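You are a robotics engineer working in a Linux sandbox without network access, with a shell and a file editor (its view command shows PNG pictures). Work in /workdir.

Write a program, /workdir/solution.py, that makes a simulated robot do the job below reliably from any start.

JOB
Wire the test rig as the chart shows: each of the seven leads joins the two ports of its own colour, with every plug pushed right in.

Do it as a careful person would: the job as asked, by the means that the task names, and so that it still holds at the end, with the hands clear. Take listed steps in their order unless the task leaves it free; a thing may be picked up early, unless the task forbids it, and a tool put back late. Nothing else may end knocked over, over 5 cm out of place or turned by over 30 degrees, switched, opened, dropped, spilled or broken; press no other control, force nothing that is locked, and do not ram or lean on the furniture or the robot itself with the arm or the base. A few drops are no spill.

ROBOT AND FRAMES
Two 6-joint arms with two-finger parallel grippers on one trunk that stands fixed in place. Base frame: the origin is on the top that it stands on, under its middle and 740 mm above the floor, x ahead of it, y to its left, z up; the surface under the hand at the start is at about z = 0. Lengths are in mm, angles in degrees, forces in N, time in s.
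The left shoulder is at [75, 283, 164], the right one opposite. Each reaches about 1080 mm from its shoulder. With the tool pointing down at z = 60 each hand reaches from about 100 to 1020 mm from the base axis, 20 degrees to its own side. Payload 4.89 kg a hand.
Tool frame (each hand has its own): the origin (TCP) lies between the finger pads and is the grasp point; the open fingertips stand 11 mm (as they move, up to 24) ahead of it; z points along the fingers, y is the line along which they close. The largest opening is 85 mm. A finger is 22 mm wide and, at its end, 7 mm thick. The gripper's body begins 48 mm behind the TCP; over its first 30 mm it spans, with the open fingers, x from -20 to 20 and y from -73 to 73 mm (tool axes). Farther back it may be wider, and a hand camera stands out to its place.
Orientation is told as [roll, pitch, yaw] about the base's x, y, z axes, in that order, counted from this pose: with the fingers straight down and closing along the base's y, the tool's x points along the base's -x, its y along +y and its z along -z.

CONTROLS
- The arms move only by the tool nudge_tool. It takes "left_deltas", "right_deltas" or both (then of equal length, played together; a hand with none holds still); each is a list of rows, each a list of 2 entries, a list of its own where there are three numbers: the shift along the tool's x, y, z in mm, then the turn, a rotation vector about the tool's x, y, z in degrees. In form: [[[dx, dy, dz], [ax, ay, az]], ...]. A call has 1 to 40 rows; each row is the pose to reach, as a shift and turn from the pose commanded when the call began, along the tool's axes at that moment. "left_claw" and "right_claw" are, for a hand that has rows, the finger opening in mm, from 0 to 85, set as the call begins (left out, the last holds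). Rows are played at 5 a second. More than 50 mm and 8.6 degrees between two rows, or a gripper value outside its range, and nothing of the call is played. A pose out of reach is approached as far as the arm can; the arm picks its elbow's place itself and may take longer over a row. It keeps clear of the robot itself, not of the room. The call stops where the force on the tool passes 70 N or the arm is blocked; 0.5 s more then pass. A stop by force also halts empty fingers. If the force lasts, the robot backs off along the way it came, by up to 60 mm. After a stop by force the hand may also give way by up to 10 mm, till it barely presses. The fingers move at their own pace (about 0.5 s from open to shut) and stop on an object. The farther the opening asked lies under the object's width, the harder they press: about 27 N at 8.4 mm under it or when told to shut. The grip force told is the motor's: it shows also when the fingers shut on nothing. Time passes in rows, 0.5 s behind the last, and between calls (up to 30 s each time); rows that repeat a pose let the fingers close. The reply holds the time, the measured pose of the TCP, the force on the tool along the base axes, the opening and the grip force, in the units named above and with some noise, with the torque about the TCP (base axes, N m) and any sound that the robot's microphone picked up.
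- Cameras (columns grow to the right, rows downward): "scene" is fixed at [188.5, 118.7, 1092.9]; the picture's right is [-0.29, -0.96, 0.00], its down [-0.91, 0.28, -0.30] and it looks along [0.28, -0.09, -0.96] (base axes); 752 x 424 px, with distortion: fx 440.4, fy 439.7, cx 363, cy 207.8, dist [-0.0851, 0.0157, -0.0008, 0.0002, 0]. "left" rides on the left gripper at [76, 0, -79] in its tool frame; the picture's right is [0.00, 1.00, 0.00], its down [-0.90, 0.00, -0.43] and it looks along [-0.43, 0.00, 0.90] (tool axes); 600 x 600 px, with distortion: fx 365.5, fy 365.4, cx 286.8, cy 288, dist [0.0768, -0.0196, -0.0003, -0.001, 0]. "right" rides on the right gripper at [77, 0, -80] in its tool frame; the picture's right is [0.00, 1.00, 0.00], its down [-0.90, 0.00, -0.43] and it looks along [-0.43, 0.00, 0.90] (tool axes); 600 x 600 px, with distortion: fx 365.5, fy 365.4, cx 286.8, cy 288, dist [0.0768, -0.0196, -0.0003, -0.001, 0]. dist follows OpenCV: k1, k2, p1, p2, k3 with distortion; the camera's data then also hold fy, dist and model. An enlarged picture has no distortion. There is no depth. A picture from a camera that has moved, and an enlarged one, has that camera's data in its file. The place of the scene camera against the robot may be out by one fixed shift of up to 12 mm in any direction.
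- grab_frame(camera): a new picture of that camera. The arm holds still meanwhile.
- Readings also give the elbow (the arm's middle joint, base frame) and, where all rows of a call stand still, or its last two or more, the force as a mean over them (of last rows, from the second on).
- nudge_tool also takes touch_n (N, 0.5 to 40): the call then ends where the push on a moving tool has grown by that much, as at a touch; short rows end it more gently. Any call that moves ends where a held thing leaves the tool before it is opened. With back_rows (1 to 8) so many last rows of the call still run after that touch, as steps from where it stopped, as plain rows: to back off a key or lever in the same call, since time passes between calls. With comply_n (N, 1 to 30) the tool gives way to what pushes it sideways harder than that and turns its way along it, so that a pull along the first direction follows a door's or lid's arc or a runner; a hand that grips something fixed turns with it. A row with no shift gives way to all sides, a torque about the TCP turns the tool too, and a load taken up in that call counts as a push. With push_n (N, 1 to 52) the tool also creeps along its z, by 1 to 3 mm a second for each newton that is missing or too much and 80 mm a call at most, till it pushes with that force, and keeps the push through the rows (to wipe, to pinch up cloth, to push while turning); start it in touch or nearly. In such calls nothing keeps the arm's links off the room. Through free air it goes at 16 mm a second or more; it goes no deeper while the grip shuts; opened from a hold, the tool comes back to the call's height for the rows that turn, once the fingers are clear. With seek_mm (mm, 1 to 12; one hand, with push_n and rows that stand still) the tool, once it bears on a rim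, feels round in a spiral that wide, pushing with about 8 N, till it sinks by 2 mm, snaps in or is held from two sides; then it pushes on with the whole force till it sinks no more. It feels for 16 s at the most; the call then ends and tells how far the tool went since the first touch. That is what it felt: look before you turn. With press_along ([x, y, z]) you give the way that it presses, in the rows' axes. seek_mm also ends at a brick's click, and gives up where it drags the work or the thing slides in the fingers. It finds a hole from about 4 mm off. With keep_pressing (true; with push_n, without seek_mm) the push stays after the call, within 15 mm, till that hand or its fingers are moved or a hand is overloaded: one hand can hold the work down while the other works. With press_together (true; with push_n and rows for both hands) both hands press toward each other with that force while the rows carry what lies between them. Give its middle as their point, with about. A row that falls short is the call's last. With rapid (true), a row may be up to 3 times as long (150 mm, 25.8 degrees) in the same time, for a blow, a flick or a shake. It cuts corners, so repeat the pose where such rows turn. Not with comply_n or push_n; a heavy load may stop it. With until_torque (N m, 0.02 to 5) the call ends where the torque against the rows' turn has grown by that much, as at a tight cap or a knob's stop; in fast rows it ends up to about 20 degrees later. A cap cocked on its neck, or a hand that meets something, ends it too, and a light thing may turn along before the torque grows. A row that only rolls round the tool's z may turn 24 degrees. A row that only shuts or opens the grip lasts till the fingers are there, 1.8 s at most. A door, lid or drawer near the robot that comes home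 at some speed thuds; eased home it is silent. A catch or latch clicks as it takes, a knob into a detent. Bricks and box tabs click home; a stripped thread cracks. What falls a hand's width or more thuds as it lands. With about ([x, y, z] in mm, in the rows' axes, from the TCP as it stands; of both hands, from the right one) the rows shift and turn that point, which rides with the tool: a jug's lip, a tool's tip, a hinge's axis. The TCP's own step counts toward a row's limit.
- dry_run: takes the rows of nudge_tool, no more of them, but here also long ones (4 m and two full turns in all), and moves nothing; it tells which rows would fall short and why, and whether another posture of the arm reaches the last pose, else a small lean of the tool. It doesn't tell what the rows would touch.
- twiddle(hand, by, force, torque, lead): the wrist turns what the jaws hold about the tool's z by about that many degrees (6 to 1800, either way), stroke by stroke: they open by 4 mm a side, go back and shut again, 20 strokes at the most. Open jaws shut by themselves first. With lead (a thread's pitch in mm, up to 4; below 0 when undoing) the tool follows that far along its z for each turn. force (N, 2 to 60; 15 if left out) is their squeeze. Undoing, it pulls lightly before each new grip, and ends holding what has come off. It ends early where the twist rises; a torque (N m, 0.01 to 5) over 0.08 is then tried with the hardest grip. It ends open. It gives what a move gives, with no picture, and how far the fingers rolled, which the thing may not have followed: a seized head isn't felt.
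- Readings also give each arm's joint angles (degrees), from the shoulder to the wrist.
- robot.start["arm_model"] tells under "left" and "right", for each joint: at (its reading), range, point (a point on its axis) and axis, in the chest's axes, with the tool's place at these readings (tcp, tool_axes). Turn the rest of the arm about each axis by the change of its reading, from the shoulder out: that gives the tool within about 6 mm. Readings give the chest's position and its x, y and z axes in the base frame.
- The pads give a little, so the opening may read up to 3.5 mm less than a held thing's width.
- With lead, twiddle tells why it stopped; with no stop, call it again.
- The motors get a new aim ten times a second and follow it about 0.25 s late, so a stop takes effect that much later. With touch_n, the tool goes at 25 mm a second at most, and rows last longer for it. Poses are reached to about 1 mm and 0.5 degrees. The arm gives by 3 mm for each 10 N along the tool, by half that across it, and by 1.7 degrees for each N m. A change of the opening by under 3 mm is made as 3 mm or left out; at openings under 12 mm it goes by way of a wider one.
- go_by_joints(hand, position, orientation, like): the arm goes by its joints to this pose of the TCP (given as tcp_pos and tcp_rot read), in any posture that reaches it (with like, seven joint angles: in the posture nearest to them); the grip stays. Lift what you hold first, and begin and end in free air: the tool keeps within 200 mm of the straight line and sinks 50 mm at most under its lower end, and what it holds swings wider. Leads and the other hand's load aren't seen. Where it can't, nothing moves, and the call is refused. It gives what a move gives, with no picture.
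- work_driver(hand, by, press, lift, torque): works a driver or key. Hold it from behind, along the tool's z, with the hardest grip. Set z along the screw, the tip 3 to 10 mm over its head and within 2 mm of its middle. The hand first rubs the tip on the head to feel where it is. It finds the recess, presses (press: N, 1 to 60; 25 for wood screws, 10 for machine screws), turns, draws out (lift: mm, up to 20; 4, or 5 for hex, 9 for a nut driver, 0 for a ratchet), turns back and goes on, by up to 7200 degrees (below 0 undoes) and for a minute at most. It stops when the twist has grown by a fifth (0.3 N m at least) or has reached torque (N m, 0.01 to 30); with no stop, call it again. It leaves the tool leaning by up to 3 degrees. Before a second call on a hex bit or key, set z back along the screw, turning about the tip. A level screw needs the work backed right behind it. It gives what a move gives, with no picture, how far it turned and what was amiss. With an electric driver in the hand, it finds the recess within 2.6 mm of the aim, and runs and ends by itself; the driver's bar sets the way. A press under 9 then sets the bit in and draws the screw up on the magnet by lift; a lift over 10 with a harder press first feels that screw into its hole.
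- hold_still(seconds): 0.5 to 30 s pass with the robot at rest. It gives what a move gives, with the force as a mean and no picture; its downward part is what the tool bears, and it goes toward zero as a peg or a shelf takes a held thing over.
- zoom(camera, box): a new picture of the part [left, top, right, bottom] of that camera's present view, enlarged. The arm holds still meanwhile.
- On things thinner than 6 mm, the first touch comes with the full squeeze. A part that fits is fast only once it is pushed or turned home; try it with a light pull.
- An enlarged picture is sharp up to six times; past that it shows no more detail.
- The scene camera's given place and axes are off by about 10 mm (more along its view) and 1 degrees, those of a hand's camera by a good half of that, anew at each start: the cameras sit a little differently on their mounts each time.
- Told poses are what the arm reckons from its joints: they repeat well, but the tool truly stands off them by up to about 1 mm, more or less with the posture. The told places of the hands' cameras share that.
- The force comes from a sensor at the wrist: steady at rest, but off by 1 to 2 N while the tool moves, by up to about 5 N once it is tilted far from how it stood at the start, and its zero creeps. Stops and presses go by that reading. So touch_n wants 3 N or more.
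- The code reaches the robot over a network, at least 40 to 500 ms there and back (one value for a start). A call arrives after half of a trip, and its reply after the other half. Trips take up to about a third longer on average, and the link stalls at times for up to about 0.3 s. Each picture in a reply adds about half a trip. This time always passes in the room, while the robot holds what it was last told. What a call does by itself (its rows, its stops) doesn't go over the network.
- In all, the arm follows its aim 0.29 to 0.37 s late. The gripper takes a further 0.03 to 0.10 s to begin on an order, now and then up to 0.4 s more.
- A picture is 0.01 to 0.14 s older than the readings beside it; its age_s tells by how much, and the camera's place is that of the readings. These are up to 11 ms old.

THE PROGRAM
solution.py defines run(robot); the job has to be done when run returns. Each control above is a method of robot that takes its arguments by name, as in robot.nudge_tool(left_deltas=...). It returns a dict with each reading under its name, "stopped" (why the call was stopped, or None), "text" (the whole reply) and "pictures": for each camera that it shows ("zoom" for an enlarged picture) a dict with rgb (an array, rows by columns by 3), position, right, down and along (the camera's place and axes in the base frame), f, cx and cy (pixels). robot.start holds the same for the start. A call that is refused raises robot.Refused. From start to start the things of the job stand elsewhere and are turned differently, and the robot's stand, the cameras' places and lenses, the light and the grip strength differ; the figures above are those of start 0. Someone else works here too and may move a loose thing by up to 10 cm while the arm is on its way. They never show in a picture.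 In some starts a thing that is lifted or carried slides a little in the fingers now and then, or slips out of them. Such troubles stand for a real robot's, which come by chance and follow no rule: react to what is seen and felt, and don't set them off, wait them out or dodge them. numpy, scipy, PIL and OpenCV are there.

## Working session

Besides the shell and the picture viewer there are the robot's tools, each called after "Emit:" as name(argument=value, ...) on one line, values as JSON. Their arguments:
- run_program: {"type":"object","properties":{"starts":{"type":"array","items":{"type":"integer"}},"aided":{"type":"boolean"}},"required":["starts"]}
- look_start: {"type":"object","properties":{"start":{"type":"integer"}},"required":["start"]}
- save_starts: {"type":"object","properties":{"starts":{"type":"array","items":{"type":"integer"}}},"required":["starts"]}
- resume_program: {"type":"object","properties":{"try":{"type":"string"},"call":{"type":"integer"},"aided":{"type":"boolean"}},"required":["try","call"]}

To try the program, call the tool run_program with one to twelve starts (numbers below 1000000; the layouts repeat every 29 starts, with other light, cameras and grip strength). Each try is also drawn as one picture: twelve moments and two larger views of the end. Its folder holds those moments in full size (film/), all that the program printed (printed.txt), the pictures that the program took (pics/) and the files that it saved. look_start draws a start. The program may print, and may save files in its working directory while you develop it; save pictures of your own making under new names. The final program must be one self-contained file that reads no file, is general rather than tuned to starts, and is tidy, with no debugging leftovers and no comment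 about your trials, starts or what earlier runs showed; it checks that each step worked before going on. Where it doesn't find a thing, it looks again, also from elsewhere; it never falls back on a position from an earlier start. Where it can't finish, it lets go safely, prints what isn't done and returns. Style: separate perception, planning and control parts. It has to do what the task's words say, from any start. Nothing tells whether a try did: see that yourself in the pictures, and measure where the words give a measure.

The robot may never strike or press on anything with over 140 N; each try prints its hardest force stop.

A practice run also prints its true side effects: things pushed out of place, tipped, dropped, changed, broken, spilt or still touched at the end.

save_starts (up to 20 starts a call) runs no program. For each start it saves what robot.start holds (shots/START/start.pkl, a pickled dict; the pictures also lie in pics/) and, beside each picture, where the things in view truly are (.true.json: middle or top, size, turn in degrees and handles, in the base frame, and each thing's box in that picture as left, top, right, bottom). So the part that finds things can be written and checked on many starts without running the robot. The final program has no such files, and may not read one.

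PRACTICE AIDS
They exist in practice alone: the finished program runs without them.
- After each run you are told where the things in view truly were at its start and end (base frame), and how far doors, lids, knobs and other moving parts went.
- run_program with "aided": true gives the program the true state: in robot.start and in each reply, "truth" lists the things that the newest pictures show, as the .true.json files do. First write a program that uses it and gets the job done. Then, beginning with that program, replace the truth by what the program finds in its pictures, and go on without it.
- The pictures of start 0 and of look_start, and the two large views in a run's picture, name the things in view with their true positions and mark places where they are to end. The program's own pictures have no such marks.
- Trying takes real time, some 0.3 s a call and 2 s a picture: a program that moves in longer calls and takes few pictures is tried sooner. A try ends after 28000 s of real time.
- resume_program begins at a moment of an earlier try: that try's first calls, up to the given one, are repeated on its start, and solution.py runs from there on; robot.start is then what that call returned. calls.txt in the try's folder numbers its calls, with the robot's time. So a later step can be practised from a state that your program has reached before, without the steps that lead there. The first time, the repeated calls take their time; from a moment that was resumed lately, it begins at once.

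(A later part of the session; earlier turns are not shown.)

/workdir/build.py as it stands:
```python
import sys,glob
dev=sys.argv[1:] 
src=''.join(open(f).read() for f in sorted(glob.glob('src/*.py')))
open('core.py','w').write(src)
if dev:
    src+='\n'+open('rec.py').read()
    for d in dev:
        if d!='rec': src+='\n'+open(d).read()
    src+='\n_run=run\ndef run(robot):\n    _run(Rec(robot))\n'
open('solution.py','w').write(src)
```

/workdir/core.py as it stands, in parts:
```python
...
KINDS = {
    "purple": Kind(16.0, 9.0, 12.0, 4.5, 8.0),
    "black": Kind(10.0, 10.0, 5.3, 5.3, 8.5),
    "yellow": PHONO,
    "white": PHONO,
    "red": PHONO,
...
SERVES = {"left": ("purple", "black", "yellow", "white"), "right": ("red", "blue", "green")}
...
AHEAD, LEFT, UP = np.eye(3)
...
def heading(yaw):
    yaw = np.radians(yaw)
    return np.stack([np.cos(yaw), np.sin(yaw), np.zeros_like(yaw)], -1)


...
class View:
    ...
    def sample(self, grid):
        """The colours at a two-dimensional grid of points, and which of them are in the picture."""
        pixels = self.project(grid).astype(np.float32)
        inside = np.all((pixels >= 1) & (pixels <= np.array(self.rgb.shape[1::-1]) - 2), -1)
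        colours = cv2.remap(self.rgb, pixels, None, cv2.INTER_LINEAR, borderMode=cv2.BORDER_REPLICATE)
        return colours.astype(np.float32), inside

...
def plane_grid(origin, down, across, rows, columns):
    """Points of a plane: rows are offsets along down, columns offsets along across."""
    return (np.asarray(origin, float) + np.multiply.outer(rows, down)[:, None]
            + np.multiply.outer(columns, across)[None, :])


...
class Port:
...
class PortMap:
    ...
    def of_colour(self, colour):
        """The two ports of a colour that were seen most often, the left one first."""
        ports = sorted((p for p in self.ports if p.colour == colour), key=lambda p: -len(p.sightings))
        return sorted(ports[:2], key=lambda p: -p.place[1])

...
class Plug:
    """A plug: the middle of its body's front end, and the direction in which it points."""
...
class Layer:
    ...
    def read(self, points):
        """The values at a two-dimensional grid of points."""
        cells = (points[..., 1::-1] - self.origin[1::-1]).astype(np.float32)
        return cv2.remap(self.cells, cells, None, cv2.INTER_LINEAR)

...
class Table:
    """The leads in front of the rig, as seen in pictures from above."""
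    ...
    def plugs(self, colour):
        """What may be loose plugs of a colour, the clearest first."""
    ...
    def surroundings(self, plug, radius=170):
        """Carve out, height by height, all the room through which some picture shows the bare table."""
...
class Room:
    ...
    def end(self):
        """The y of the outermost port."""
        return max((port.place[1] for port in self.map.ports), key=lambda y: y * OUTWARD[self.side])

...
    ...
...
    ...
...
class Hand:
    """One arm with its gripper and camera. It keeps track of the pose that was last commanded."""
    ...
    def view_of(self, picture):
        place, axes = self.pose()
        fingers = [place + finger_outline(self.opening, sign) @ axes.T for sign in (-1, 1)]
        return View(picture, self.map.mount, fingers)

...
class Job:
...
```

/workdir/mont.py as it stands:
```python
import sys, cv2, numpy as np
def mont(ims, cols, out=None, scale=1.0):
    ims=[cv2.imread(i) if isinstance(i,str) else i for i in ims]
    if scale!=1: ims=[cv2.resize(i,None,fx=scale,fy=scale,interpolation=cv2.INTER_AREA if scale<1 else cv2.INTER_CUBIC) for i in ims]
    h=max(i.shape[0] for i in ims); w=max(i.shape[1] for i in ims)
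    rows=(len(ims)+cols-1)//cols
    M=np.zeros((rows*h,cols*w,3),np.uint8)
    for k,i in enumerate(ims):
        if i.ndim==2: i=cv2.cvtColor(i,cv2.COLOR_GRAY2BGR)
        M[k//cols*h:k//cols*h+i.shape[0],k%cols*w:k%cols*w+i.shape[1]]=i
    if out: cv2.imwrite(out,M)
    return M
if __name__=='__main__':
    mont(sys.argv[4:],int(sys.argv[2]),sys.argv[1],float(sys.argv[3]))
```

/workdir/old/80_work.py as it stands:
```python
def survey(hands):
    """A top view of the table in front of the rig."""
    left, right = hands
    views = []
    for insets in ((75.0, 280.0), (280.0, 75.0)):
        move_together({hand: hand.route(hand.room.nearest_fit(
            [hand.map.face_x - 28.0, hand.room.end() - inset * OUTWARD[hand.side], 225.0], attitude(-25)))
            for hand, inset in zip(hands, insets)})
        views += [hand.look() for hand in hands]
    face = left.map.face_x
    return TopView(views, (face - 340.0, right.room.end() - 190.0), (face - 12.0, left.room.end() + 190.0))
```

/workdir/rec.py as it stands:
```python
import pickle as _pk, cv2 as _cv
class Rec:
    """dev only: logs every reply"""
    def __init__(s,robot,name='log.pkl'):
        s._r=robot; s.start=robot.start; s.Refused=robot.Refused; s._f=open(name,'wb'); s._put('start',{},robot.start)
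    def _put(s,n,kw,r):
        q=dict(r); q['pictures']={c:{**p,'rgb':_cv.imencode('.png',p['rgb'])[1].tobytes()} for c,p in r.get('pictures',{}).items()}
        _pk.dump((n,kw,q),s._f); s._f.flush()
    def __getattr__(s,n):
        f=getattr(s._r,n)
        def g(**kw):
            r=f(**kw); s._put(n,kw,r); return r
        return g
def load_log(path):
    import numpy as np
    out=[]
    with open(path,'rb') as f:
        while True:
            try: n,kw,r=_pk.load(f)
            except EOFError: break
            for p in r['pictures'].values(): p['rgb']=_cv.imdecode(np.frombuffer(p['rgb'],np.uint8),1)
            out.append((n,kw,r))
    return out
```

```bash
                x, y, z = ((points - place) @ axes).T
                if np.any((np.abs(x) < np.interp(z, *sections[:2]) + 2.0) & (z < FINGER_TIP + 2.0)
                          & (np.abs(y) < np.interp(z, *sections[::2]) + 2.0)):
                    return False
        return True

    def allows(self, place, axes, opening):
        """Whether the hand can work at that pose."""
        return (self.clears_rig(place, axes, opening) and arm_joints(self.side, place, axes)[2] > LEAST_SPAN
                and self.clears_side(place, axes) and self.clears_plugs(place, axes, opening))

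    def nearest_fit(''')
open(p,'w').write(s)
E
cat > src/50_plan.py <<'E'
# =============================================================================
# Planning: what to take next, how, and where to bring it
# =============================================================================

@dataclass
class Hold:
    """A way to take hold of something that lies on the table."""
    point: np.ndarray               # on the thing's axis, midway between the pads
    yaw: float
    tilt: float
    opening: float
    cost: float = 0.0
    entry: np.ndarray = field(default_factory=lambda: np.zeros(3))      # to where nothing hangs in the way

    def pose(self, lift=0.0, offset=0.0):
        """The tool's pose with the fingertips that far above the table."""
        axes = attitude(self.tilt, self.yaw)
        lean = np.radians(self.tilt)
        height = FINGER_TIP * np.cos(lean) + (FINGER_HALF - 1.0) * abs(np.sin(lean))
        return self.point - axes[:, 2] * (height - self.point[2]) / np.cos(lean) + lift * UP + offset, axes


@dataclass
class Step:
    """Take a plug, and either put it into a port or lay it down where it is easier to take."""
    plug: Plug
    hold: Hold
    cost: float
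    port: Port = None
    goal: Hold = None


def pose_at_port(port, setback, tilt, lift=0.0):
    """The tool's pose with the fingers round a plug that is right in, that far behind its body's front."""
    kind = KINDS[port.colour]
    hold = Hold(np.array([port.place[0] - setback, port.place[1], kind.height / 2]), 0.0, tilt, kind.width)
    return hold.pose(port.place[2] - kind.height / 2 + lift)


class Planner:
    """Plans for one loose plug. Costs are in square millimetres of things in the way, or as much in trouble."""

    def __init__(self, room, table, plug, failures):
        self.room, self.table, self.plug = room, table, plug
        self.near = table.surroundings(plug)
        self.failures = [step for step in failures if step.plug.colour == plug.colour]

    def footing(self, point, yaw, width):
        """The opening with which the fingers meet the least on the table, and its cost."""
        options = []
        for gap in (5.0, 3.5, 2.0):
            across = np.arange(width / 2 + 2.0, width / 2 + gap + FINGER_THICK + 0.5)
            area = self.near.lying.total(point, yaw, steps(FINGER_HALF, 1.0), np.r_[-across, across])[0]
            options.append((area + 5.0 - gap, width + 2 * gap))
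        cost, opening = min(options)
        tried = sum(np.linalg.norm(step.hold.point - point) < 5.0 for step in self.failures)
        return opening, cost + 15.0 * tried

    def entries(self, point, yaw):
        """Offsets at which shut fingers can come down, and the plug can go up, past the hanging cords."""
        plug, hanging = self.plug, self.near.hanging
        offsets = plane_grid(np.zeros(3), heading(yaw), heading(yaw + 90.0), steps(36, 6.0), steps(36, 4.0))
        tip = plug.at(plug.kind.pin_length)
        offsets = offsets[offsets[..., 0] < max(self.room.map.face_x - 30.0 - tip[0], 0.1)]
        costs = (0.15 * np.linalg.norm(offsets, axis=1)
                 + 0.30 * hanging.total(point + offsets, yaw, steps(12, 1.0), steps(7, 1.0))
                 + 0.03 * hanging.total(point + offsets, yaw, steps(15, 1.0), steps(13, 1.0))
                 + 0.05 * hanging.total(plug.front + offsets, plug.yaw, np.arange(-BODY, plug.kind.pin_length),
                                        steps(plug.kind.width / 2, 1.0)))
        return [(costs[index], offsets[index]) for index in np.argsort(costs)[:40]]

    def workable(self, holds):
        """The holds that the arm has room for, each with its way in, the cheapest first."""
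        entries, found = {}, []
        for hold in sorted(holds, key=lambda hold: hold.cost):
            if len(found) == 4:
                break
            if not all(self.room.allows(*hold.pose(lift), hold.opening) for lift in (0.0, SLIDE)):
                continue
            spot = (*hold.point, hold.yaw)
            if spot not in entries:
                entries[spot] = self.entries(hold.point, hold.yaw)
            for cost, entry in entries[spot]:
                if all(self.room.allows(*hold.pose(LOW, entry * share), hold.opening) for share in (1.0, 0.5)):
                    found.append(replace(hold, cost=hold.cost + cost, entry=entry))
                    break
        return sorted(found, key=lambda hold: hold.cost)

    def insertion(self, port):
        """The best way to put the plug into the port, if there is one."""
        plug, kind, holds = self.plug, self.plug.kind, []
        for setback in (16.0, 19.0, 22.0, 25.0, 28.0):
            opening, cost = self.footing(plug.at(-setback), plug.yaw, kind.width)
            holds += [Hold(plug.at(-setback), plug.yaw, tilt, opening, cost + abs(tilt - 13) / 4 + abs(setback - 20) / 2)
                      for tilt in (0, 4, 8, 12, 17, 22)
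                      if self.room.clears_rig(*pose_at_port(port, setback, tilt), kind.width + 8.0, kind.overhead)]
        tried = sum(np.linalg.norm(step.plug.middle - plug.middle) < 30.0 for step in self.failures if step.port)
        return next((Step(plug, hold, hold.cost + 12.0 * tried, port=port) for hold in self.workable(holds)), None)

    def shift(self):
        """The best way to bring the plug to a better place, by its body or by its cord, if there is one."""
        plug = self.plug
        spots = [(plug.at(-setback), plug.yaw, plug.kind.width, abs(setback - 16) / 4) for setback in range(4, 33, 4)]
        spots += [(point, yaw, CORD + 3.0, 12.0 + index)
                  for index, (point, yaw) in enumerate(self.table.trace_cord(plug, 120.0)[2::2])]
        holds = []
        for point, yaw, width, extra in spots:
            opening, cost = self.footing(point, yaw, width)
            holds += [Hold(point, wrap(yaw + half_turn), tilt, opening, cost + extra + abs(tilt) / 5)
                      for half_turn in (0.0, 180.0) if abs(wrap(yaw + half_turn)) < 110.0
                      for tilt in (20, 10, 0, -10, -20, -30)]
        return min(filter(None, map(self.shift_with, self.workable(holds))), key=lambda step: step.cost, default=None)

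    def shift_with(self, hold):
        """The step that brings the plug to the freest place that this hold can bring it to."""
        plug = self.plug
        offsets = plane_grid(np.zeros(3), AHEAD, LEFT, steps(120, 10.0), steps(80, 10.0)).reshape(-1, 3)
        lengths = np.linalg.norm(offsets, axis=1)
        lead = np.linalg.norm(hold.point - plug.middle)
        if lead > BODY:             # held by its cord, the plug trails behind the hand
            pulls = (lengths > 45.0) & (lengths < 85.0) & (offsets @ (hold.point - plug.middle) > 0.3 * lengths * lead)
            offsets, lengths, swing = offsets[pulls], lengths[pulls], 0.0
            middles = hold.point + offsets * (1.0 - lead / lengths[:, None])
            yaws = np.degrees(np.arctan2(-offsets[:, 1], -offsets[:, 0]))
        else:
            offsets, lengths = offsets[lengths > 25.0], lengths[lengths > 25.0]
            swing = float(np.clip(-plug.yaw, -30.0, 30.0))
            middles, yaws = plug.middle + offsets, np.full(len(offsets), plug.yaw + swing)
        crowding = (self.near.foreign.blurred(14.0).read(middles[None])[0]
                    + 0.3 * self.near.lying.blurred(14.0).read(middles[None])[0])
        costs = 60.0 * crowding + 0.03 * lengths + np.abs(yaws) / 30.0
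        for index in np.argsort(costs):
            goal = replace(hold, point=hold.point + offsets[index], yaw=hold.yaw + swing)
            later = Hold(middles[index] - 15.0 * AHEAD, yaws[index], 12, plug.kind.width + 10.0)
            if (middles[index, 0] < self.room.map.face_x - 60.0 and self.room.allows(*later.pose(), later.opening)
                    and self.room.allows(*goal.pose(), goal.opening)):
                return Step(plug, hold, 20.0 + hold.cost + costs[index], goal=goal)
        return None


def harm(step, loose):
    """How much the cord that will hang from the step's port gets in the way of the other loose plugs."""
    return sum(6.0 * np.exp(-((plug.middle[1] - step.port.place[1]) / 22.0) ** 2)
               for plug in loose if plug is not step.plug)


def next_step(rooms, table, loose, free, failures):
    """The step to take now. A plug that can't go in from where it lies is moved before it gets hemmed in."""
    options = []
    for colour, ports in free.items():
        plugs = sorted((plug for plug in loose if plug.colour == colour), key=lambda plug: -plug.middle[1])
        if len(plugs) < len(ports):
            ports = sorted(ports, key=lambda port: sum(abs(port.place[1] - plug.middle[1]) for plug in plugs))
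        for plug, port in zip(plugs, ports):
            planner = Planner(rooms[colour], table, plug, failures)
            step = planner.insertion(port)
            if step:
                options.append((step.cost + harm(step, loose), step))
            shift = planner.shift() if not step or step.cost > 20.0 else None
            if shift:
                options.append((shift.cost if step else shift.cost - 35.0, shift))
    return min(options, key=lambda option: option[0], default=(None, None))[1]


E
python3 - <<'E'
p='/workdir/src/60_control.py'; s=open(p).read()
s=s.replace('''    def __init__(self, robot, side):
        self.robot, self.side = robot, side''','''    def __init__(self, robot, side, filled):
        self.robot, self.side = robot, side''').replace("Room(side, self.map)","Room(side, self.map, filled)")
s=s.replace('''    def take_in(self''','''    def must_move(self, *poses, **options):
        if not self.move(*poses, **options):
            raise Setback(self.reply["stopped"] or "the pose is out of reach")

    def set_fingers(self, opening):
        """Open or shut the fingers where they are, without pushing on anything."""
        place = self.pose()[0] if np.linalg.norm(self.force) > 4.0 else self.aim
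        self.move(*[(place, self.aim_axes)] * 2, opening=opening)

    def seek(self, force, width):
        """Feel round for a hole ahead, and press into it."""
        reply = self.robot.nudge_tool(**{self.side + "_deltas": [[[0, 0, 0], [0, 0, 0]]] * 3}, push_n=force,
                                      seek_mm=width, press_along=(self.aim_axes.T @ AHEAD).tolist())
        self.take_in(reply, [self.pose()])
        self.aim, self.aim_axes = self.pose()

    def take_in(self''')
open(p,'w').write(s)
E
cat > src/65_handle.py <<'E'
# =============================================================================
# Control: handling a plug
# =============================================================================

SURE = 0.34                         # the least quality of a fit that shows a plug


@dataclass
class Grasp:
    """How a plug sits in the hand: its front and its axes in the tool frame."""
    kind: Kind
    front: np.ndarray
    axes: np.ndarray

    @classmethod
    def of(cls, hand, kind, front, axes):
        place, tool_axes = hand.pose()
        return cls(kind, tool_axes.T @ (front - place), tool_axes.T @ axes)

    def plug_pose(self, hand):
        place, axes = hand.pose()
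        return place + axes @ self.front, axes @ self.axes

    def tool_pose(self, front):
        """The tool's pose that puts the plug's front there, pointing at the rig."""
        return front - self.axes.T @ self.front, self.axes.T

    def depth(self, hand, port):
        """How far the pin's tip is into the port, unless the plug has slid."""
        return self.plug_pose(hand)[0][0] + self.kind.pin_length - port.place[0]


def reach_in(hand, hold):
    """Come down shut where nothing hangs, go across, and open, which pushes hanging cords aside."""
    hand.must_move(*hand.route(hold.pose(HIGH, hold.entry)), opening=0.0)
    hand.must_move(hold.pose(SLIDE, hold.entry), hold.pose(SLIDE), step=8.0, touch=7.0)
    hand.set_fingers(hold.opening)


def grip(hand, hold, leeway):
    """Feel down to the table and shut the fingers just above it."""
    hand.must_move(hold.pose(SLIDE - 4.0))
    hand.move(hold.pose(-3.0), step=2.0, touch=4.0)
    if hand.pose()[0][2] - hold.pose()[0][2] > leeway:
        raise Setback("a finger landed on something")
    hand.move((hand.aim + 0.8 * UP, hand.aim_axes))
    hand.set_fingers(0.0)
    if hand.opening < CORD / 2:
        raise Setback("the fingers shut on nothing")


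def take(hand, plug, hold):
    """Grip a plug by its body, and see how it sits in the fingers."""
    kind, table_z = plug.kind, hand.map.table_z()
    reach_in(hand, hold)
    front, axes, quality = fit_lying_plug(hand.look_closely(plug.middle, 36.0), kind, plug.front,
                                          turn(plug.yaw * UP), (2.0, 2.0, 0.05, 2.5, 4.0), table_z)
    if quality < SURE:
        raise Mirage("no plug lies there")
    seen = Plug(plug.colour, front, np.degrees(np.arctan2(axes[1, 0], axes[0, 0])))
    point = seen.at(-np.linalg.norm(hold.point - plug.front))
    grip(hand, replace(hold, point=np.array([*point[:2], hold.point[2]]), yaw=seen.yaw), leeway=2.0)
    if abs(hand.opening - kind.width) > 1.5:
        raise Setback("the fingers hold something else than the plug's body")
    place, tool_axes = hand.pose()
    front = front - tool_axes[:, 1] * (tool_axes[:, 1] @ (front - place))
    front, axes, quality = fit_lying_plug(hand.look_closely(seen.at(-10.0), 26.0), kind, front, axes,
                                          (1.5, 1.0, 0.05, 2.0, 1.0), table_z)
    if quality < SURE:
        raise Setback("the plug isn't between the fingers")
    return Grasp.of(hand, kind, front, axes)


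def lift_out(hand, hold):
    """Bring what the hand holds out from under the hanging cords, and up."""
    place, axes = hand.aim, hand.aim_axes
    hand.must_move(*[(place + offset, axes) for offset in (LOW * UP, LOW * UP + hold.entry, HIGH * UP + hold.entry)],
                   step=8.0, touch=7.0)


def lay_down(hand, hold, offset=0.0):
    """Lower what the hand holds until it is on the table, and let go."""
    hand.move(hold.pose(1.5, offset), step=6.0, touch=5.0)
    let_go(hand)


def let_go(hand):
    """Open the fingers a little and rise out of the cords."""
    hand.set_fingers(max(hand.opening + 8.0, 14.0))
    rise = max(HIGH + FINGER_TIP + 30.0 - hand.aim[2], 10.0)
    hand.move((hand.aim + rise * UP - 6.0 * AHEAD, hand.aim_axes), step=15.0, touch=10.0)


def line_up(hand, grasp, port, gap):
    """Hold the plug on the port's axis, with its pin's tip that far from the port."""
    front = port.place - (grasp.kind.pin_length + gap) * AHEAD
    hand.must_move(grasp.tool_pose(front), step=8.0, touch=8.0)
    for _ in range(3):
        error = (grasp.plug_pose(hand)[0] - front) * (LEFT + UP)
        if np.abs(error).max() < 0.35:
            break
        hand.move((hand.aim - error, hand.aim_axes))


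def look_again(hand, grasp):
    """The grasp as it is now; a plug may slide in the fingers on its way."""
    front, axes = grasp.plug_pose(hand)
    view = hand.look_closely(front - 10.0 * axes[:, 0], 30.0)
    unmoved = fit_plug(view, grasp.kind, front, axes, (0.3, 0.3, 0.05, 0.5, 0.5))
    moved = fit_plug(view, grasp.kind, front, axes, (3.0, 0.5, 1.5, 6.0, 1.0))
    if max(moved[2], unmoved[2]) < SURE:
        raise Setback("the plug has slipped")
    return Grasp.of(hand, grasp.kind, *moved[:2]) if moved[2] > unmoved[2] + 0.08 else grasp


def start_in(hand, grasp, port):
    """Put the pin into the port's mouth."""
    for attempt in range(2):
        hand.move((hand.aim + (5.0 - grasp.depth(hand, port)) * AHEAD, hand.aim_axes), step=1.5, touch=12.0)
        if grasp.depth(hand, port) > 2.5:
            return
        if attempt == 0:
            hand.seek(force=10.0, width=4.0)
    raise Setback("the pin doesn't find the hole")


def push_home(hand, grasp, port):
    """Push harder and harder until the plug snaps in. The arm gives way, so more travel is more force."""
    home = hand.aim + (port.place[0] - grasp.tool_pose(np.zeros(3))[0][0] * -1 - hand.aim[0]) * AHEAD
    for beyond in (3.5, 6.0, 8.5, 11.0, 13.5, 16.0):
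        if "snap" in hand.sounds or grasp.depth(hand, port) > grasp.kind.pin_length + 4.0 or hand.force[0] < -42.0:
            break
        hand.move((home + beyond * AHEAD, hand.aim_axes), step=1.5)
    return "snap" in hand.sounds


def plug_in(hand, step):
    """Take a plug and put it into its port. Tells whether it was heard to snap home."""
    hold, port = step.hold, step.port
    grasp = take(hand, step.plug, hold)
    lift_out(hand, hold)
    waiting = grasp.tool_pose(port.place - (grasp.kind.pin_length + 32.0) * AHEAD + 22.0 * UP)
    try:
        hand.must_move(*hand.route(waiting), step=10.0, touch=8.0)
        line_up(hand, grasp, port, 8.0)
        seen = look_again(hand, grasp)
        if seen is not grasp:
            grasp = seen
            line_up(hand, grasp, port, 8.0)
        hand.sounds.clear()
        start_in(hand, grasp, port)
    except Setback:
        if hand.opening > CORD / 2:
            back = hand.aim + min(waiting[0][0] - hand.aim[0], 0.0) * AHEAD
            hand.move((back, hand.aim_axes), ([*back[:2], waiting[0][2]], hand.aim_axes), step=10.0, touch=25.0)
            hand.move(*hand.route(hold.pose(HIGH, hold.entry)), step=10.0, touch=8.0)
            lay_down(hand, hold, hold.entry)
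        raise
    snapped = push_home(hand, grasp, port)
    let_go(hand)
    return snapped


def shift_plug(hand, step):
    """Carry a plug to a better place, or drag it there by its cord."""
    hold, goal = step.hold, step.goal
    reach_in(hand, hold)
    grip(hand, hold, leeway=5.0)
    if hand.opening > CORD + 3.0:
        lift_out(hand, hold)
        hand.move(goal.pose(HIGH), step=10.0, touch=7.0)
    else:
        hand.move(hold.pose(LOW / 2), goal.pose(LOW / 2), step=8.0, touch=6.0)
    lay_down(hand, goal, (hand.aim - goal.pose()[0]) * (AHEAD + LEFT))


def look_at_port(hand, port):
    """The front and the axes of the plug in a port, or None if the port is empty."""
    hand.must_move(*hand.route(pose_at_port(port, 24.0, 17, lift=24.0)), opening=KINDS[port.colour].width + 14.0)
    front, axes, quality = fit_plug_in_port(hand.look_closely(port.place - 18.0 * AHEAD, 32.0), port)
    return (front, axes) if quality > SURE else None


def push_again(hand, port, front, axes):
    """Grip a plug that is part of the way in, and push. Tells whether it was heard to snap home."""
    kind = KINDS[port.colour]
    place, tool_axes = pose_at_port(port, 24.0, 17)
    place = place + (front - 24.0 * axes[:, 0]) - (port.place - 24.0 * AHEAD)
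    hand.must_move((place + 15.0 * UP, tool_axes), (place, tool_axes), step=5.0, touch=6.0, opening=kind.width + 9.0)
    grasp = Grasp.of(hand, kind, front, axes)
    hand.set_fingers(0.0)
    hand.sounds.clear()
    hand.move(grasp.tool_pose(np.array([front[0], *port.place[1:]])), step=2.0, touch=10.0)
    snapped = push_home(hand, grasp, port)
    let_go(hand)
    return snapped


E
python3 - <<'E'
p='/workdir/src/65_handle.py'; s=open(p).read()
s=s.replace("home = hand.aim + (port.place[0] - grasp.tool_pose(np.zeros(3))[0][0] * -1 - hand.aim[0]) * AHEAD","home = np.array([grasp.tool_pose(port.place)[0][0], *hand.aim[1:]])")
open(p,'w').write(s)
p='/workdir/src/60_control.py'; s=open(p).read()
s=s.replace('''class Hand:''','''class Mirage(Setback):
    """From close by there is no plug where the view from above showed one."""


class Hand:''')
open(p,'w').write(s)
E
cat > src/80_work.py <<'E'
def find_ports(hands):
    if not first_look(hands):
        return False
    calibrate(hands)
    move_together({hand: [rest_pose(hand)] for hand in hands})
    for hand in hands:
        sweep_ports(hand)
    return True


def survey(hands, stance):
    """Pictures of the table from above. Each stance looks from other places."""
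    left, right = hands
    back, aside, height = ((28, 0, 225), (90, 45, 250), (40, -50, 190), (150, -20, 290))[stance % 4]
    views = []
    for insets in ((0.0, 330.0), (165.0, 165.0), (330.0, 0.0)):
        move_together({hand: hand.route(hand.room.nearest_fit(
            [hand.map.face_x - back, hand.room.end() - (inset + aside) * OUTWARD[hand.side], height], attitude(-25)))
            for hand, inset in zip(hands, insets)})
        views += [hand.look() for hand in hands]
    face = left.map.face_x
    return Table(views, (face - 340.0, right.room.end() - 190.0), (face - 10.0, left.room.end() + 190.0))


class Job:
    """Keeps track of which ports are wired, and works until all of them are seen to be."""

    def __init__(self, hands, filled):
        self.hands = hands
        self.hand_for = {colour: hand for hand in hands for colour in SERVES[hand.side]}
        self.ports = [port for colour, hand in self.hand_for.items() for port in hand.map.of_colour(colour)]
        self.filled = filled        # ports with a plug in them
        self.home = set()           # those whose plug is right in
        self.unsure = set()         # those that need a look
        self.failures, self.mirages = [], []

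    def make_way(self, hand):
        for other in self.hands:
            if other is not hand and abs(other.aim[1] - other.room.end()) > 70.0:
                other.move(*other.route(rest_pose(other)))

    def check(self, port):
        """Look at a port, and push its plug home if it is only part of the way in."""
        hand = self.hand_for[port.colour]
        self.make_way(hand)
        for attempt in range(4):
            plug = look_at_port(hand, port)
            (self.filled.add if plug else self.filled.discard)(port)
            right_in = plug and port.place[0] - plug[0][0] < (1.8 if port in self.home else 0.9)
            (self.home.add if right_in else self.home.discard)(port)
            if right_in or not plug or attempt == 3:
                break
            if push_again(hand, port, *plug):
                self.home.add(port)

    def loose_plugs(self, table, free):
        """For each colour, the clearest plugs on the table, as many as it has free ports."""
        loose = []
        for colour, ports in free.items():
            plugs = table.plugs(colour)
            for plug in plugs:
                plug.score -= 0.15 * sum(np.linalg.norm(plug.middle - other.middle) < 8.0 for other in self.mirages)
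            plugs.sort(key=lambda plug: -plug.score)
            loose += [plug for plug in plugs[:len(ports)] if plug.score > 0.45]
        return loose

    def plan(self, table):
        free = {}
        for port in self.ports:
            if port not in self.filled:
                free.setdefault(port.colour, []).append(port)
        rooms = {colour: hand.room for colour, hand in self.hand_for.items()}
        return next_step(rooms, table, self.loose_plugs(table, free), free, self.failures)

    def perform(self, step):
        hand = self.hand_for[step.plug.colour]
        self.make_way(hand)
        if not hand.reaches(step.hold.pose()):
            raise Setback("the plug is out of reach")
        if step.goal:
            self.failures.append(step)
            shift_plug(hand, step)
            return
        self.unsure.add(step.port)
        if plug_in(hand, step):
            self.unsure.remove(step.port)
            self.filled.add(step.port)
            self.home.add(step.port)

    def attempt(self, action, subject):
        """Do something; if it doesn't work, get the hands free again."""
        try:
            action(subject)
        except Setback as setback:
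            print("setback:", setback)
            if isinstance(subject, Step):
                self.failures.append(subject)
                self.mirages += [subject.plug] * isinstance(setback, Mirage)
            for hand in self.hands:
                if hand.aim[2] < HIGH + FINGER_TIP + 25.0:
                    let_go(hand)

    def check_ports(self, ports):
        for port in sorted(ports, key=lambda port: port.place[1]):
            self.attempt(self.check, port)
        self.unsure.clear()

    def work(self):
        stance = 0
        for _ in range(60):
            self.check_ports(self.unsure)
            if len(self.filled) == len(self.ports):
                self.check_ports(self.ports)
                if len(self.filled) == len(self.ports):
                    return
            step = self.plan(survey(self.hands, stance))
            if step:
                self.attempt(self.perform, step)
                continue
            stance += 1
            if stance == 9:
                return
            if stance % 4 == 2:
                self.unsure.update(self.ports)

    def undone(self):
        return [colour for colour in KINDS if sum(port.colour == colour for port in self.home) < 2]


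E
cat > src/90_run.py <<'E'
def run(robot):
    filled = set()
    hands = [Hand(robot, side, filled) for side in SERVES]
    if not find_ports(hands):
        print("Not done: the rig wasn't found.")
        return
    job = Job(hands, filled)
    job.work()
    move_together({hand: hand.route(rest_pose(hand)) for hand in hands})
    print("Not done: the leads " + ", ".join(job.undone()) if job.undone() else "All seven leads are plugged in.")
E
cat > dev.py <<'E'
import pickle as _pk2, time as _tm
np.set_printoptions(precision=1,suppress=True,linewidth=220)
_out=open('notes.txt','w'); _N=[0]; _H=[]
def _say(*a): print('%4d'%_N[0],*a,file=_out,flush=True)
_put0=Rec._put
def _put(s,n,kw,r): _N[0]+=n!='start'; _put0(s,n,kw,r)
Rec._put=_put
def _ang(a): return np.array([np.degrees(np.arcsin(a[2,0])),np.degrees(np.arctan2(a[1,0],a[0,0]))])
def _wrap(name,after,owner=None):
    f=getattr(owner,name) if owner else globals()[name]
    def g(*a,**k):
        try: r=f(*a,**k)
        except Setback as e: _say(' !',name,str(e)[:90]); raise
        after(r,*a); return r
    if owner: setattr(owner,name,g)
    else: globals()[name]=g
def _cal(r,hands):
    _H[:]=hands
    _pk2.dump({h.side:(h.map.mount,[(p.colour,p.place,len(p.sightings)) for p in h.map.ports]) for h in hands},open('cal.pkl','wb'))
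    _say('cal',[(h.side,round(h.map.error,2),round(h.map.table_z(),2),h.map.lacks(SERVES[h.side],3)) for h in hands])
_wrap('find_ports',_cal)
def _plan(s,job,table):
    _pk2.dump((_N[0],[job.ports.index(p) for p in job.filled]),open('state.pkl','ab'))
    if not s: return _say('no step')
    h=s.hold; _say('STEP t%.0f'%_H[0].reply['time_s'],s.plug.colour,s.plug.front[:2],'yaw %.0f sc %.2f'%(s.plug.yaw,s.plug.score),('-> %.0f'%s.port.place[1]) if s.port else ('SHIFT',s.goal.point-h.point),'tilt',h.tilt,'open %.0f cost %.1f sb %.0f'%(h.opening,s.cost,np.linalg.norm(h.point-s.plug.front)),'entry',h.entry[:2])
_wrap('plan',_plan,Job)
_wrap('fit_lying_plug',lambda r,v,k,f,a,*_:_say('  fit',a.T@(r[0]-f),_ang(r[1])-[0,_ang(a)[1]],'q%.2f'%r[2]))
_wrap('grip',lambda r,h,hold,*_:_say('  grip z %.1f w %.1f'%(h.pose()[0][2]-hold.pose()[0][2],h.opening),h.reply[h.side+'_finger_force']))
_fits=[]
_wrap('fit_plug',lambda r,v,k,f,a,s:_fits.append((a.T@(r[0]-f),_ang(r[1])-_ang(a),round(r[2],2))))
_wrap('look_again',lambda r,h,g:_say('  again',_fits[-2][2],*_fits[-1],'SLID' if r is not g else ''))
_wrap('start_in',lambda r,h,g,p:_say('  start %.1f'%g.depth(h,p),h.force))
_wrap('seek',lambda r,h:_say('  SEEK',h.force,h.reply['stopped']),Hand)
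_mv=Hand.move; _tr=[]
def _move(s,*p,**k):
    r=_mv(s,*p,**k); _tr.append(round(-s.force[0])); return r
Hand.move=_move
_ph=push_home
def push_home(h,g,p):
    _tr.clear(); r=_ph(h,g,p); _say('  push',_tr,'over %.1f'%(g.depth(h,p)-g.kind.pin_length),h.force,h.sounds,'' if r else 'NOSNAP'); return r
_wrap('fit_plug_in_port',lambda r,v,p:_say('  port',p.colour,'%.0f'%p.place[1],r[0]-p.place,_ang(r[1]),'q%.2f'%r[2]))
for _n in('take','lift_out','reach_in','plug_in','shift_plug','push_again'): _wrap(_n,lambda *a:None)
E
python3 build.py rec dev.py && python3 -c "import core" && python3 -m pyflakes core.py 2>/dev/null; echo ok
```

```text
ok
```

```bash
cd /workdir && cat > t11.py <<'E'
import sys,pickle,time
from core import *
from rec import load_log
from mont import mont
np.set_printoptions(precision=1,suppress=True,linewidth=200)
COL={'purple':(200,60,160),'black':(0,0,0),'yellow':(0,220,240),'white':(255,255,255),'red':(0,0,230),'blue':(230,80,0),'green':(0,170,0)}
class FakeRobot:
    def __init__(s,start): s.start=start
def setup(d):
    L=load_log(d+'/log.pkl'); cal=pickle.load(open(d+'/cal.pkl','rb')); filled=set()
    hands=[Hand(FakeRobot(L[0][2]),s,filled) for s in SERVES]
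    for h in hands:
        h.map.mount=cal[h.side][0]; h.map.ports=[Port(c,p,[0]*n) for c,p,n in cal[h.side][1]]; h.map.face_x=float(np.median([p.place[0] for p in h.map.ports]))
    return L,hands,Job(hands,filled)
def table_at(L,hands,upto,n=6):
    views=[]
    for i in [i for i in range(min(upto+1,len(L))) if L[i][0]=='grab_frame'][-n:]:
        h=[h for h in hands if h.side==L[i][1]['camera']][0]
        h.reply=[L[j][2] for j in range(i) if L[j][0]=='nudge_tool'][-1]; views.append(h.view_of(L[i][2]['pictures'][h.side]))
    face=hands[0].map.face_x
    return Table(views,(face-340.,hands[1].room.end()-190.),(face-10.,hands[0].room.end()+190.)),views
def photo(views,hands,k=0.7,y0=None,half=540):
    face=hands[0].map.face_x; mid=hands[0].room.end()-385 if y0 is None else y0
    g=plane_grid([face+25,mid+half,4],-AHEAD,-LEFT,np.arange(0,300,k),np.arange(0,2*half,k))
    out=np.zeros(g.shape,np.uint8); best=np.full(g.shape[:2],1e9)
    for v in views:
        im,ins=v.sample(g); o=np.abs(g[...,1]-v.place[1]); b=ins&(o<best); best[b]=o[b]; out[b]=im[b]
    return np.ascontiguousarray(out[...,::-1]),g,lambda p:(int((mid+half-p[1])/k),int((face+25-p[0])/k))
def rect(im,P,c,yaw,a,b,col):
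    cv2.polylines(im,[np.array([P(c+x*heading(yaw)+y*heading(yaw+90)) for x,y in((a[0],b[0]),(a[0],b[1]),(a[1],b[1]),(a[1],b[0]))])],True,col,1)
def draw_step(im,P,s):
    h=s.hold
    for sg in(-1,1): rect(im,P,h.point,h.yaw,(-11,11),(sg*h.opening/2,sg*(h.opening/2+7)),(255,255,0))
    rect(im,P,h.point+h.entry,h.yaw,(-11,11),(-7,7),(255,0,255))
    if s.goal: cv2.arrowedLine(im,P(h.point),P(s.goal.point),(0,128,255),1)
if __name__=='__main__':
    d=sys.argv[1]; L,hands,job=setup(d); n=int(sys.argv[3]) if len(sys.argv)>3 else 6
    t=time.time(); T,views=table_at(L,hands,int(sys.argv[2]),n); print('table %.1fs'%(time.time()-t))
    im,g,P=photo(views,hands); ims=[im]
    for c in KINDS:
        pl=T.plugs(c); print(c,['%.2f'%p.score for p in pl])
        for p in pl[:2]:
            if p.score<0.45: continue
            t=time.time(); pn=Planner(job.hand_for[c].room,T,p,[]); s=pn.insertion(job.hand_for[c].map.of_colour(c)[0]); t1=time.time()-t; sh=pn.shift()
            print('  ',p.front,'%.0f'%p.yaw,s and (round(s.cost,1),s.hold.tilt,s.hold.entry),sh and (round(sh.cost,1),sh.hold.tilt,sh.goal.point-sh.hold.point),'%.1f %.1f'%(t1,time.time()-t))
            if s: draw_step(im,P,s)
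            if sh and (not s or s.cost>10): draw_step(im,P,sh)
    N=T.surroundings(Plug('red',np.array([hands[0].map.face_x-100,hands[0].room.end()-385,900.]),0),560) if 0 else T.surroundings(Plug('red',np.array([50,hands[0].room.end()-385,5.]),0),560)
    ims.append((np.dstack([N.hanging.read(g),N.lying.read(g),N.lying.read(g)*0])*255).astype(np.uint8))
    mont(ims,1,'v/a.png')
E
python3 t11.py runs/012_start0 216 4
```

```text
table 1.2s
purple ['0.95', '0.46']
   [478.2 377.1   4.5] 11 (np.float64(39.5), 12, array([ -1.2, -24.7,   0. ])) (np.float64(43.7), 0, array([-60., -60.,   0.])) 0.1 0.2
   [480.2 399.4   4.5] 149 None None 0.0 0.1
black ['0.40', '0.40']
yellow ['0.91', '0.91', '0.49', '0.49', '0.36', '0.35']
   [392.1  90.7   5.7] -17 (np.float64(0.8), 12, array([0., 0., 0.])) (np.float64(21.2), 0, array([ 0., 30.,  0.])) 0.1 0.2
   [410.3 154.1   5.7] -17 (np.float64(0.8), 12, array([0., 0., 0.])) (np.float64(20.9), 0, array([ 20., -20.,   0.])) 0.1 0.2
white ['0.43', '0.41']
red ['0.91', '0.90', '0.37', '0.36']
   [ 362.9 -124.9    5.7] 10 (np.float64(0.8), 12, array([0., 0., 0.])) (np.float64(20.9), 0, array([20., 20.,  0.])) 0.1 0.2
   [351.6 -59.8   5.7] 10 (np.float64(0.8), 12, array([0., 0., 0.])) (np.float64(21.0), 0, array([ 20., -20.,   0.])) 0.1 0.2
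blue ['0.92', '0.92']
   [ 389.5 -260.4    5. ] -2 (np.float64(1.2), 12, array([0., 0., 0.])) (np.float64(20.9), 0, array([30.,  0.,  0.])) 0.1 0.2
   [ 395.3 -195.1    5. ] -0 (np.float64(1.2), 12, array([0., 0., 0.])) (np.float64(20.9), 0, array([20., 20.,  0.])) 0.1 0.2
green ['0.92', '0.91', '0.42', '0.39', '0.38', '0.36']
   [ 408.4 -420.1    4.5] -38 (np.float64(1.3), 12, array([0., 0., 0.])) (np.float64(21.1), 0, array([ 20., -20.,   0.])) 0.1 0.2
   [ 448.9 -367.8    4.5] -38 (np.float64(1.3), 12, array([0., 0., 0.])) (np.float64(21.4), 0, array([10., 30.,  0.])) 0.1 0.2
```

View /workdir/v/a.png

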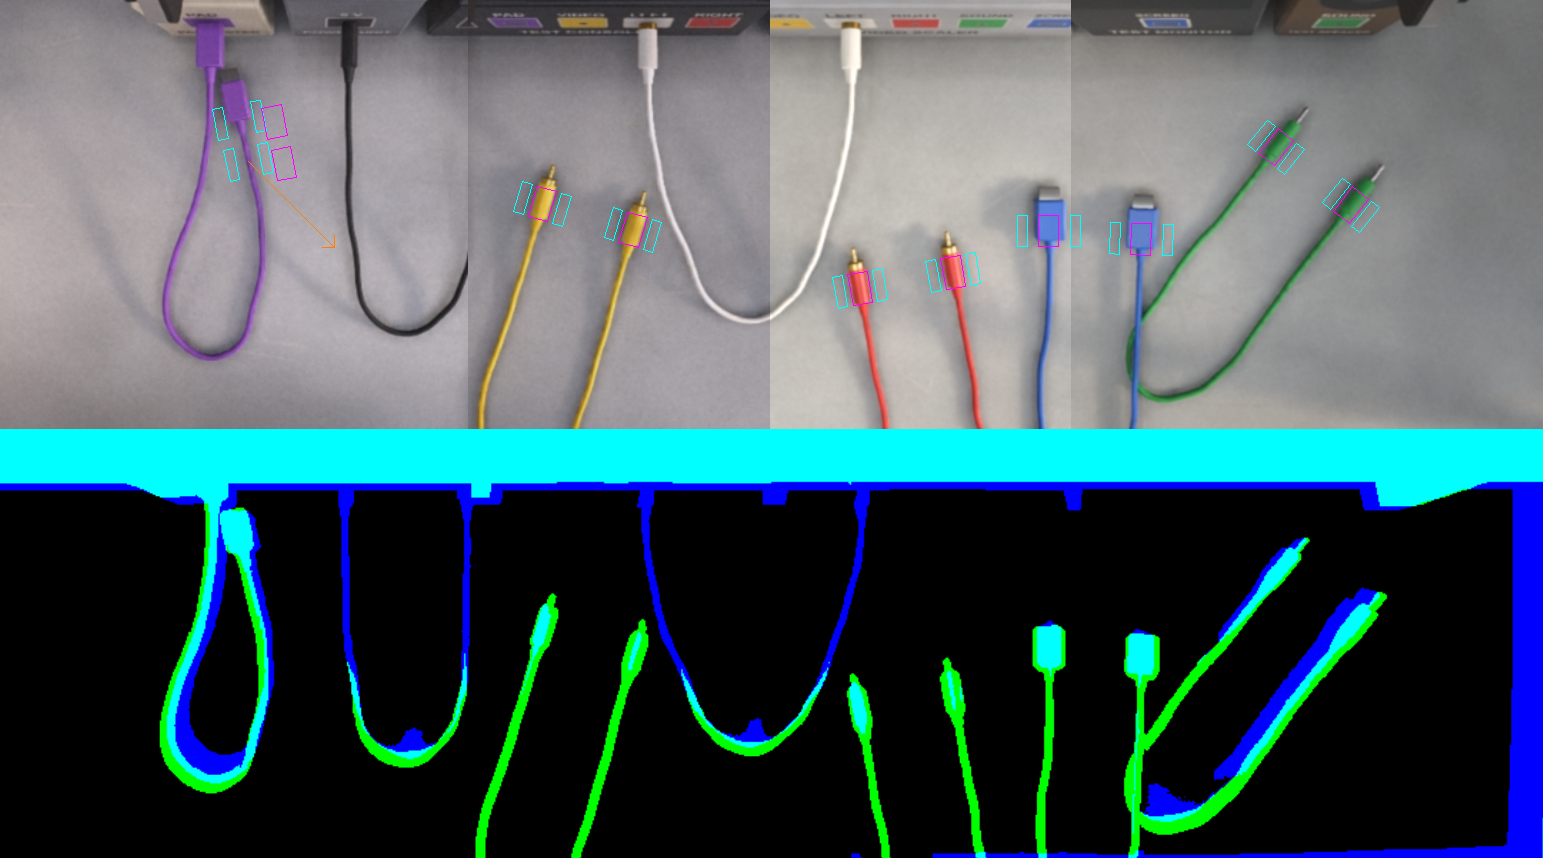

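```bash
cd /workdir && sed -i 's/if plug.score > 0.45\]/if plug.score > 0.52]/' src/80_work.py && python3 build.py rec dev.py
```

```text
(no output)
```

Emit:
run_program(starts=[0,17])

```text
start 0: the program ran to its end; ended at 1023 s after 640 calls; force stops 3, the hardest at 84 N; side effects: none; picture: runs/020_start0/film.png
truly, at the start (base frame, mm): purple rig lead middle [346.0, 410.0, 2.0]; purple rig plug middle [463.0, 443.0, 5.0], turned -90.0 degrees; purple rig plug middle [462.0, 377.0, 5.0], turned -90.0 degrees; black rig lead middle [342.0, 260.0, 3.0]; black rig plug middle [458.0, 296.0, 5.0], turned -88.0 degrees; black rig plug middle [460.0, 230.0, 5.0], turned -88.0 degrees; yellow rig lead middle [275.0, 161.0, 3.0]; yellow rig plug middle [397.0, 160.0, 6.0], turned -106.0 degrees; yellow rig plug middle [378.0, 96.0, 6.0], turned -106.0 degrees; white rig lead middle [336.0, 21.0, 3.0]; white rig plug middle [458.0, 26.0, 6.0], turned -103.0 degrees; white rig plug middle [442.0, -39.0, 6.0], turned -103.0 degrees; red rig lead middle [229.0, -114.0, 3.0]; red rig plug middle [339.0, -61.0, 6.0], turned -80.0 degrees; red rig plug middle [350.0, -126.0, 6.0], turned -80.0 degrees; blue rig lead middle [262.0, -222.0, 4.0]
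truly, at the end (base frame, mm): purple rig lead middle [390.0, 280.0, 27.0]; purple rig plug middle [496.0, 385.0, 43.0], turned -90.0 degrees; purple rig plug middle [495.0, 173.0, 42.0], turned -92.0 degrees; black rig lead middle [381.0, 255.0, 21.0]; black rig plug middle [496.0, 298.0, 42.0], turned -90.0 degrees; black rig plug middle [495.0, 214.0, 42.0], turned -90.0 degrees; yellow rig lead middle [421.0, 69.0, 30.0]; yellow rig plug middle [496.0, 130.0, 42.0], turned -90.0 degrees; yellow rig plug middle [496.0, -21.0, 43.0], turned -93.0 degrees; white rig lead middle [384.0, 14.0, 22.0]; white rig plug middle [496.0, 90.0, 42.0], turned -89.0 degrees; white rig plug middle [496.0, -62.0, 42.0], turned -90.0 degrees; red rig lead middle [385.0, -28.0, 21.0]; red rig plug middle [496.0, 50.0, 42.0], turned -89.0 degrees; red rig plug middle [496.0, -102.0, 42.0], turned -90.0 degrees; blue rig lead middle [382.0, -241.0, 23.0]
All seven leads are plugged in.

start 17: the program ran to its end; ended at 1879 s after 999 calls; force stops 8, the hardest at 119 N; side effects: none; picture: runs/020_start17/film.png
truly, at the start (base frame, mm): purple rig lead middle [255.0, 425.0, 2.0]; purple rig plug middle [373.0, 454.0, 5.0], turned -92.0 degrees; purple rig plug middle [371.0, 388.0, 5.0], turned -92.0 degrees; black rig lead middle [162.0, 169.0, 3.0]; black rig plug middle [279.0, 203.0, 5.0], turned -90.0 degrees; black rig plug middle [279.0, 137.0, 5.0], turned -90.0 degrees; yellow rig lead middle [245.0, 82.0, 5.0]; yellow rig plug middle [344.0, 149.0, 6.0], turned -77.0 degrees; yellow rig plug middle [358.0, 85.0, 6.0], turned -77.0 degrees; white rig lead middle [198.0, -32.0, 3.0]; white rig plug middle [285.0, 52.0, 6.0], turned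 -62.0 degrees; white rig plug middle [317.0, -5.0, 6.0], turned -62.0 degrees; red rig lead middle [230.0, -59.0, 4.0]; red rig plug middle [364.0, -51.0, 6.0], turned -96.0 degrees; red rig plug middle [323.0, -118.0, 6.0], turned -101.0 degrees; blue rig lead middle [113.0, -192.0, 3.0]
truly, at the end (base frame, mm): purple rig lead middle [298.0, 254.0, 25.0]; purple rig plug middle [395.0, 384.0, 43.0], turned -87.0 degrees; purple rig plug middle [396.0, 171.0, 42.0], turned -88.0 degrees; black rig lead middle [300.0, 220.0, 20.0]; black rig plug middle [396.0, 298.0, 42.0], turned -90.0 degrees; black rig plug middle [396.0, 214.0, 42.0], turned -89.0 degrees; yellow rig lead middle [290.0, 67.0, 25.0]; yellow rig plug middle [396.0, 130.0, 42.0], turned -90.0 degrees; yellow rig plug middle [396.0, -22.0, 42.0], turned -92.0 degrees; white rig lead middle [281.0, 51.0, 13.0]; white rig plug middle [396.0, 90.0, 42.0], turned -90.0 degrees; white rig plug middle [396.0, 21.0, 6.0], turned -93.0 degrees; red rig lead middle [297.0, -27.0, 17.0]; red rig plug middle [396.0, 50.0, 42.0], turned -90.0 degrees; red rig plug middle [395.0, -102.0, 42.0], turned -91.0 degrees; blue rig lead middle [281.0, -231.0, 22.0]
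setback: no plug lies there
setback: stopped in row 9 (right hand): the force on the tool changed by as much as was asked; the commanded pose now lies on the row's line, as far along as the tool got
setback: no plug lies there
setback: the pose is out of reach
setback: a finger landed on something
Not done: the leads white
```

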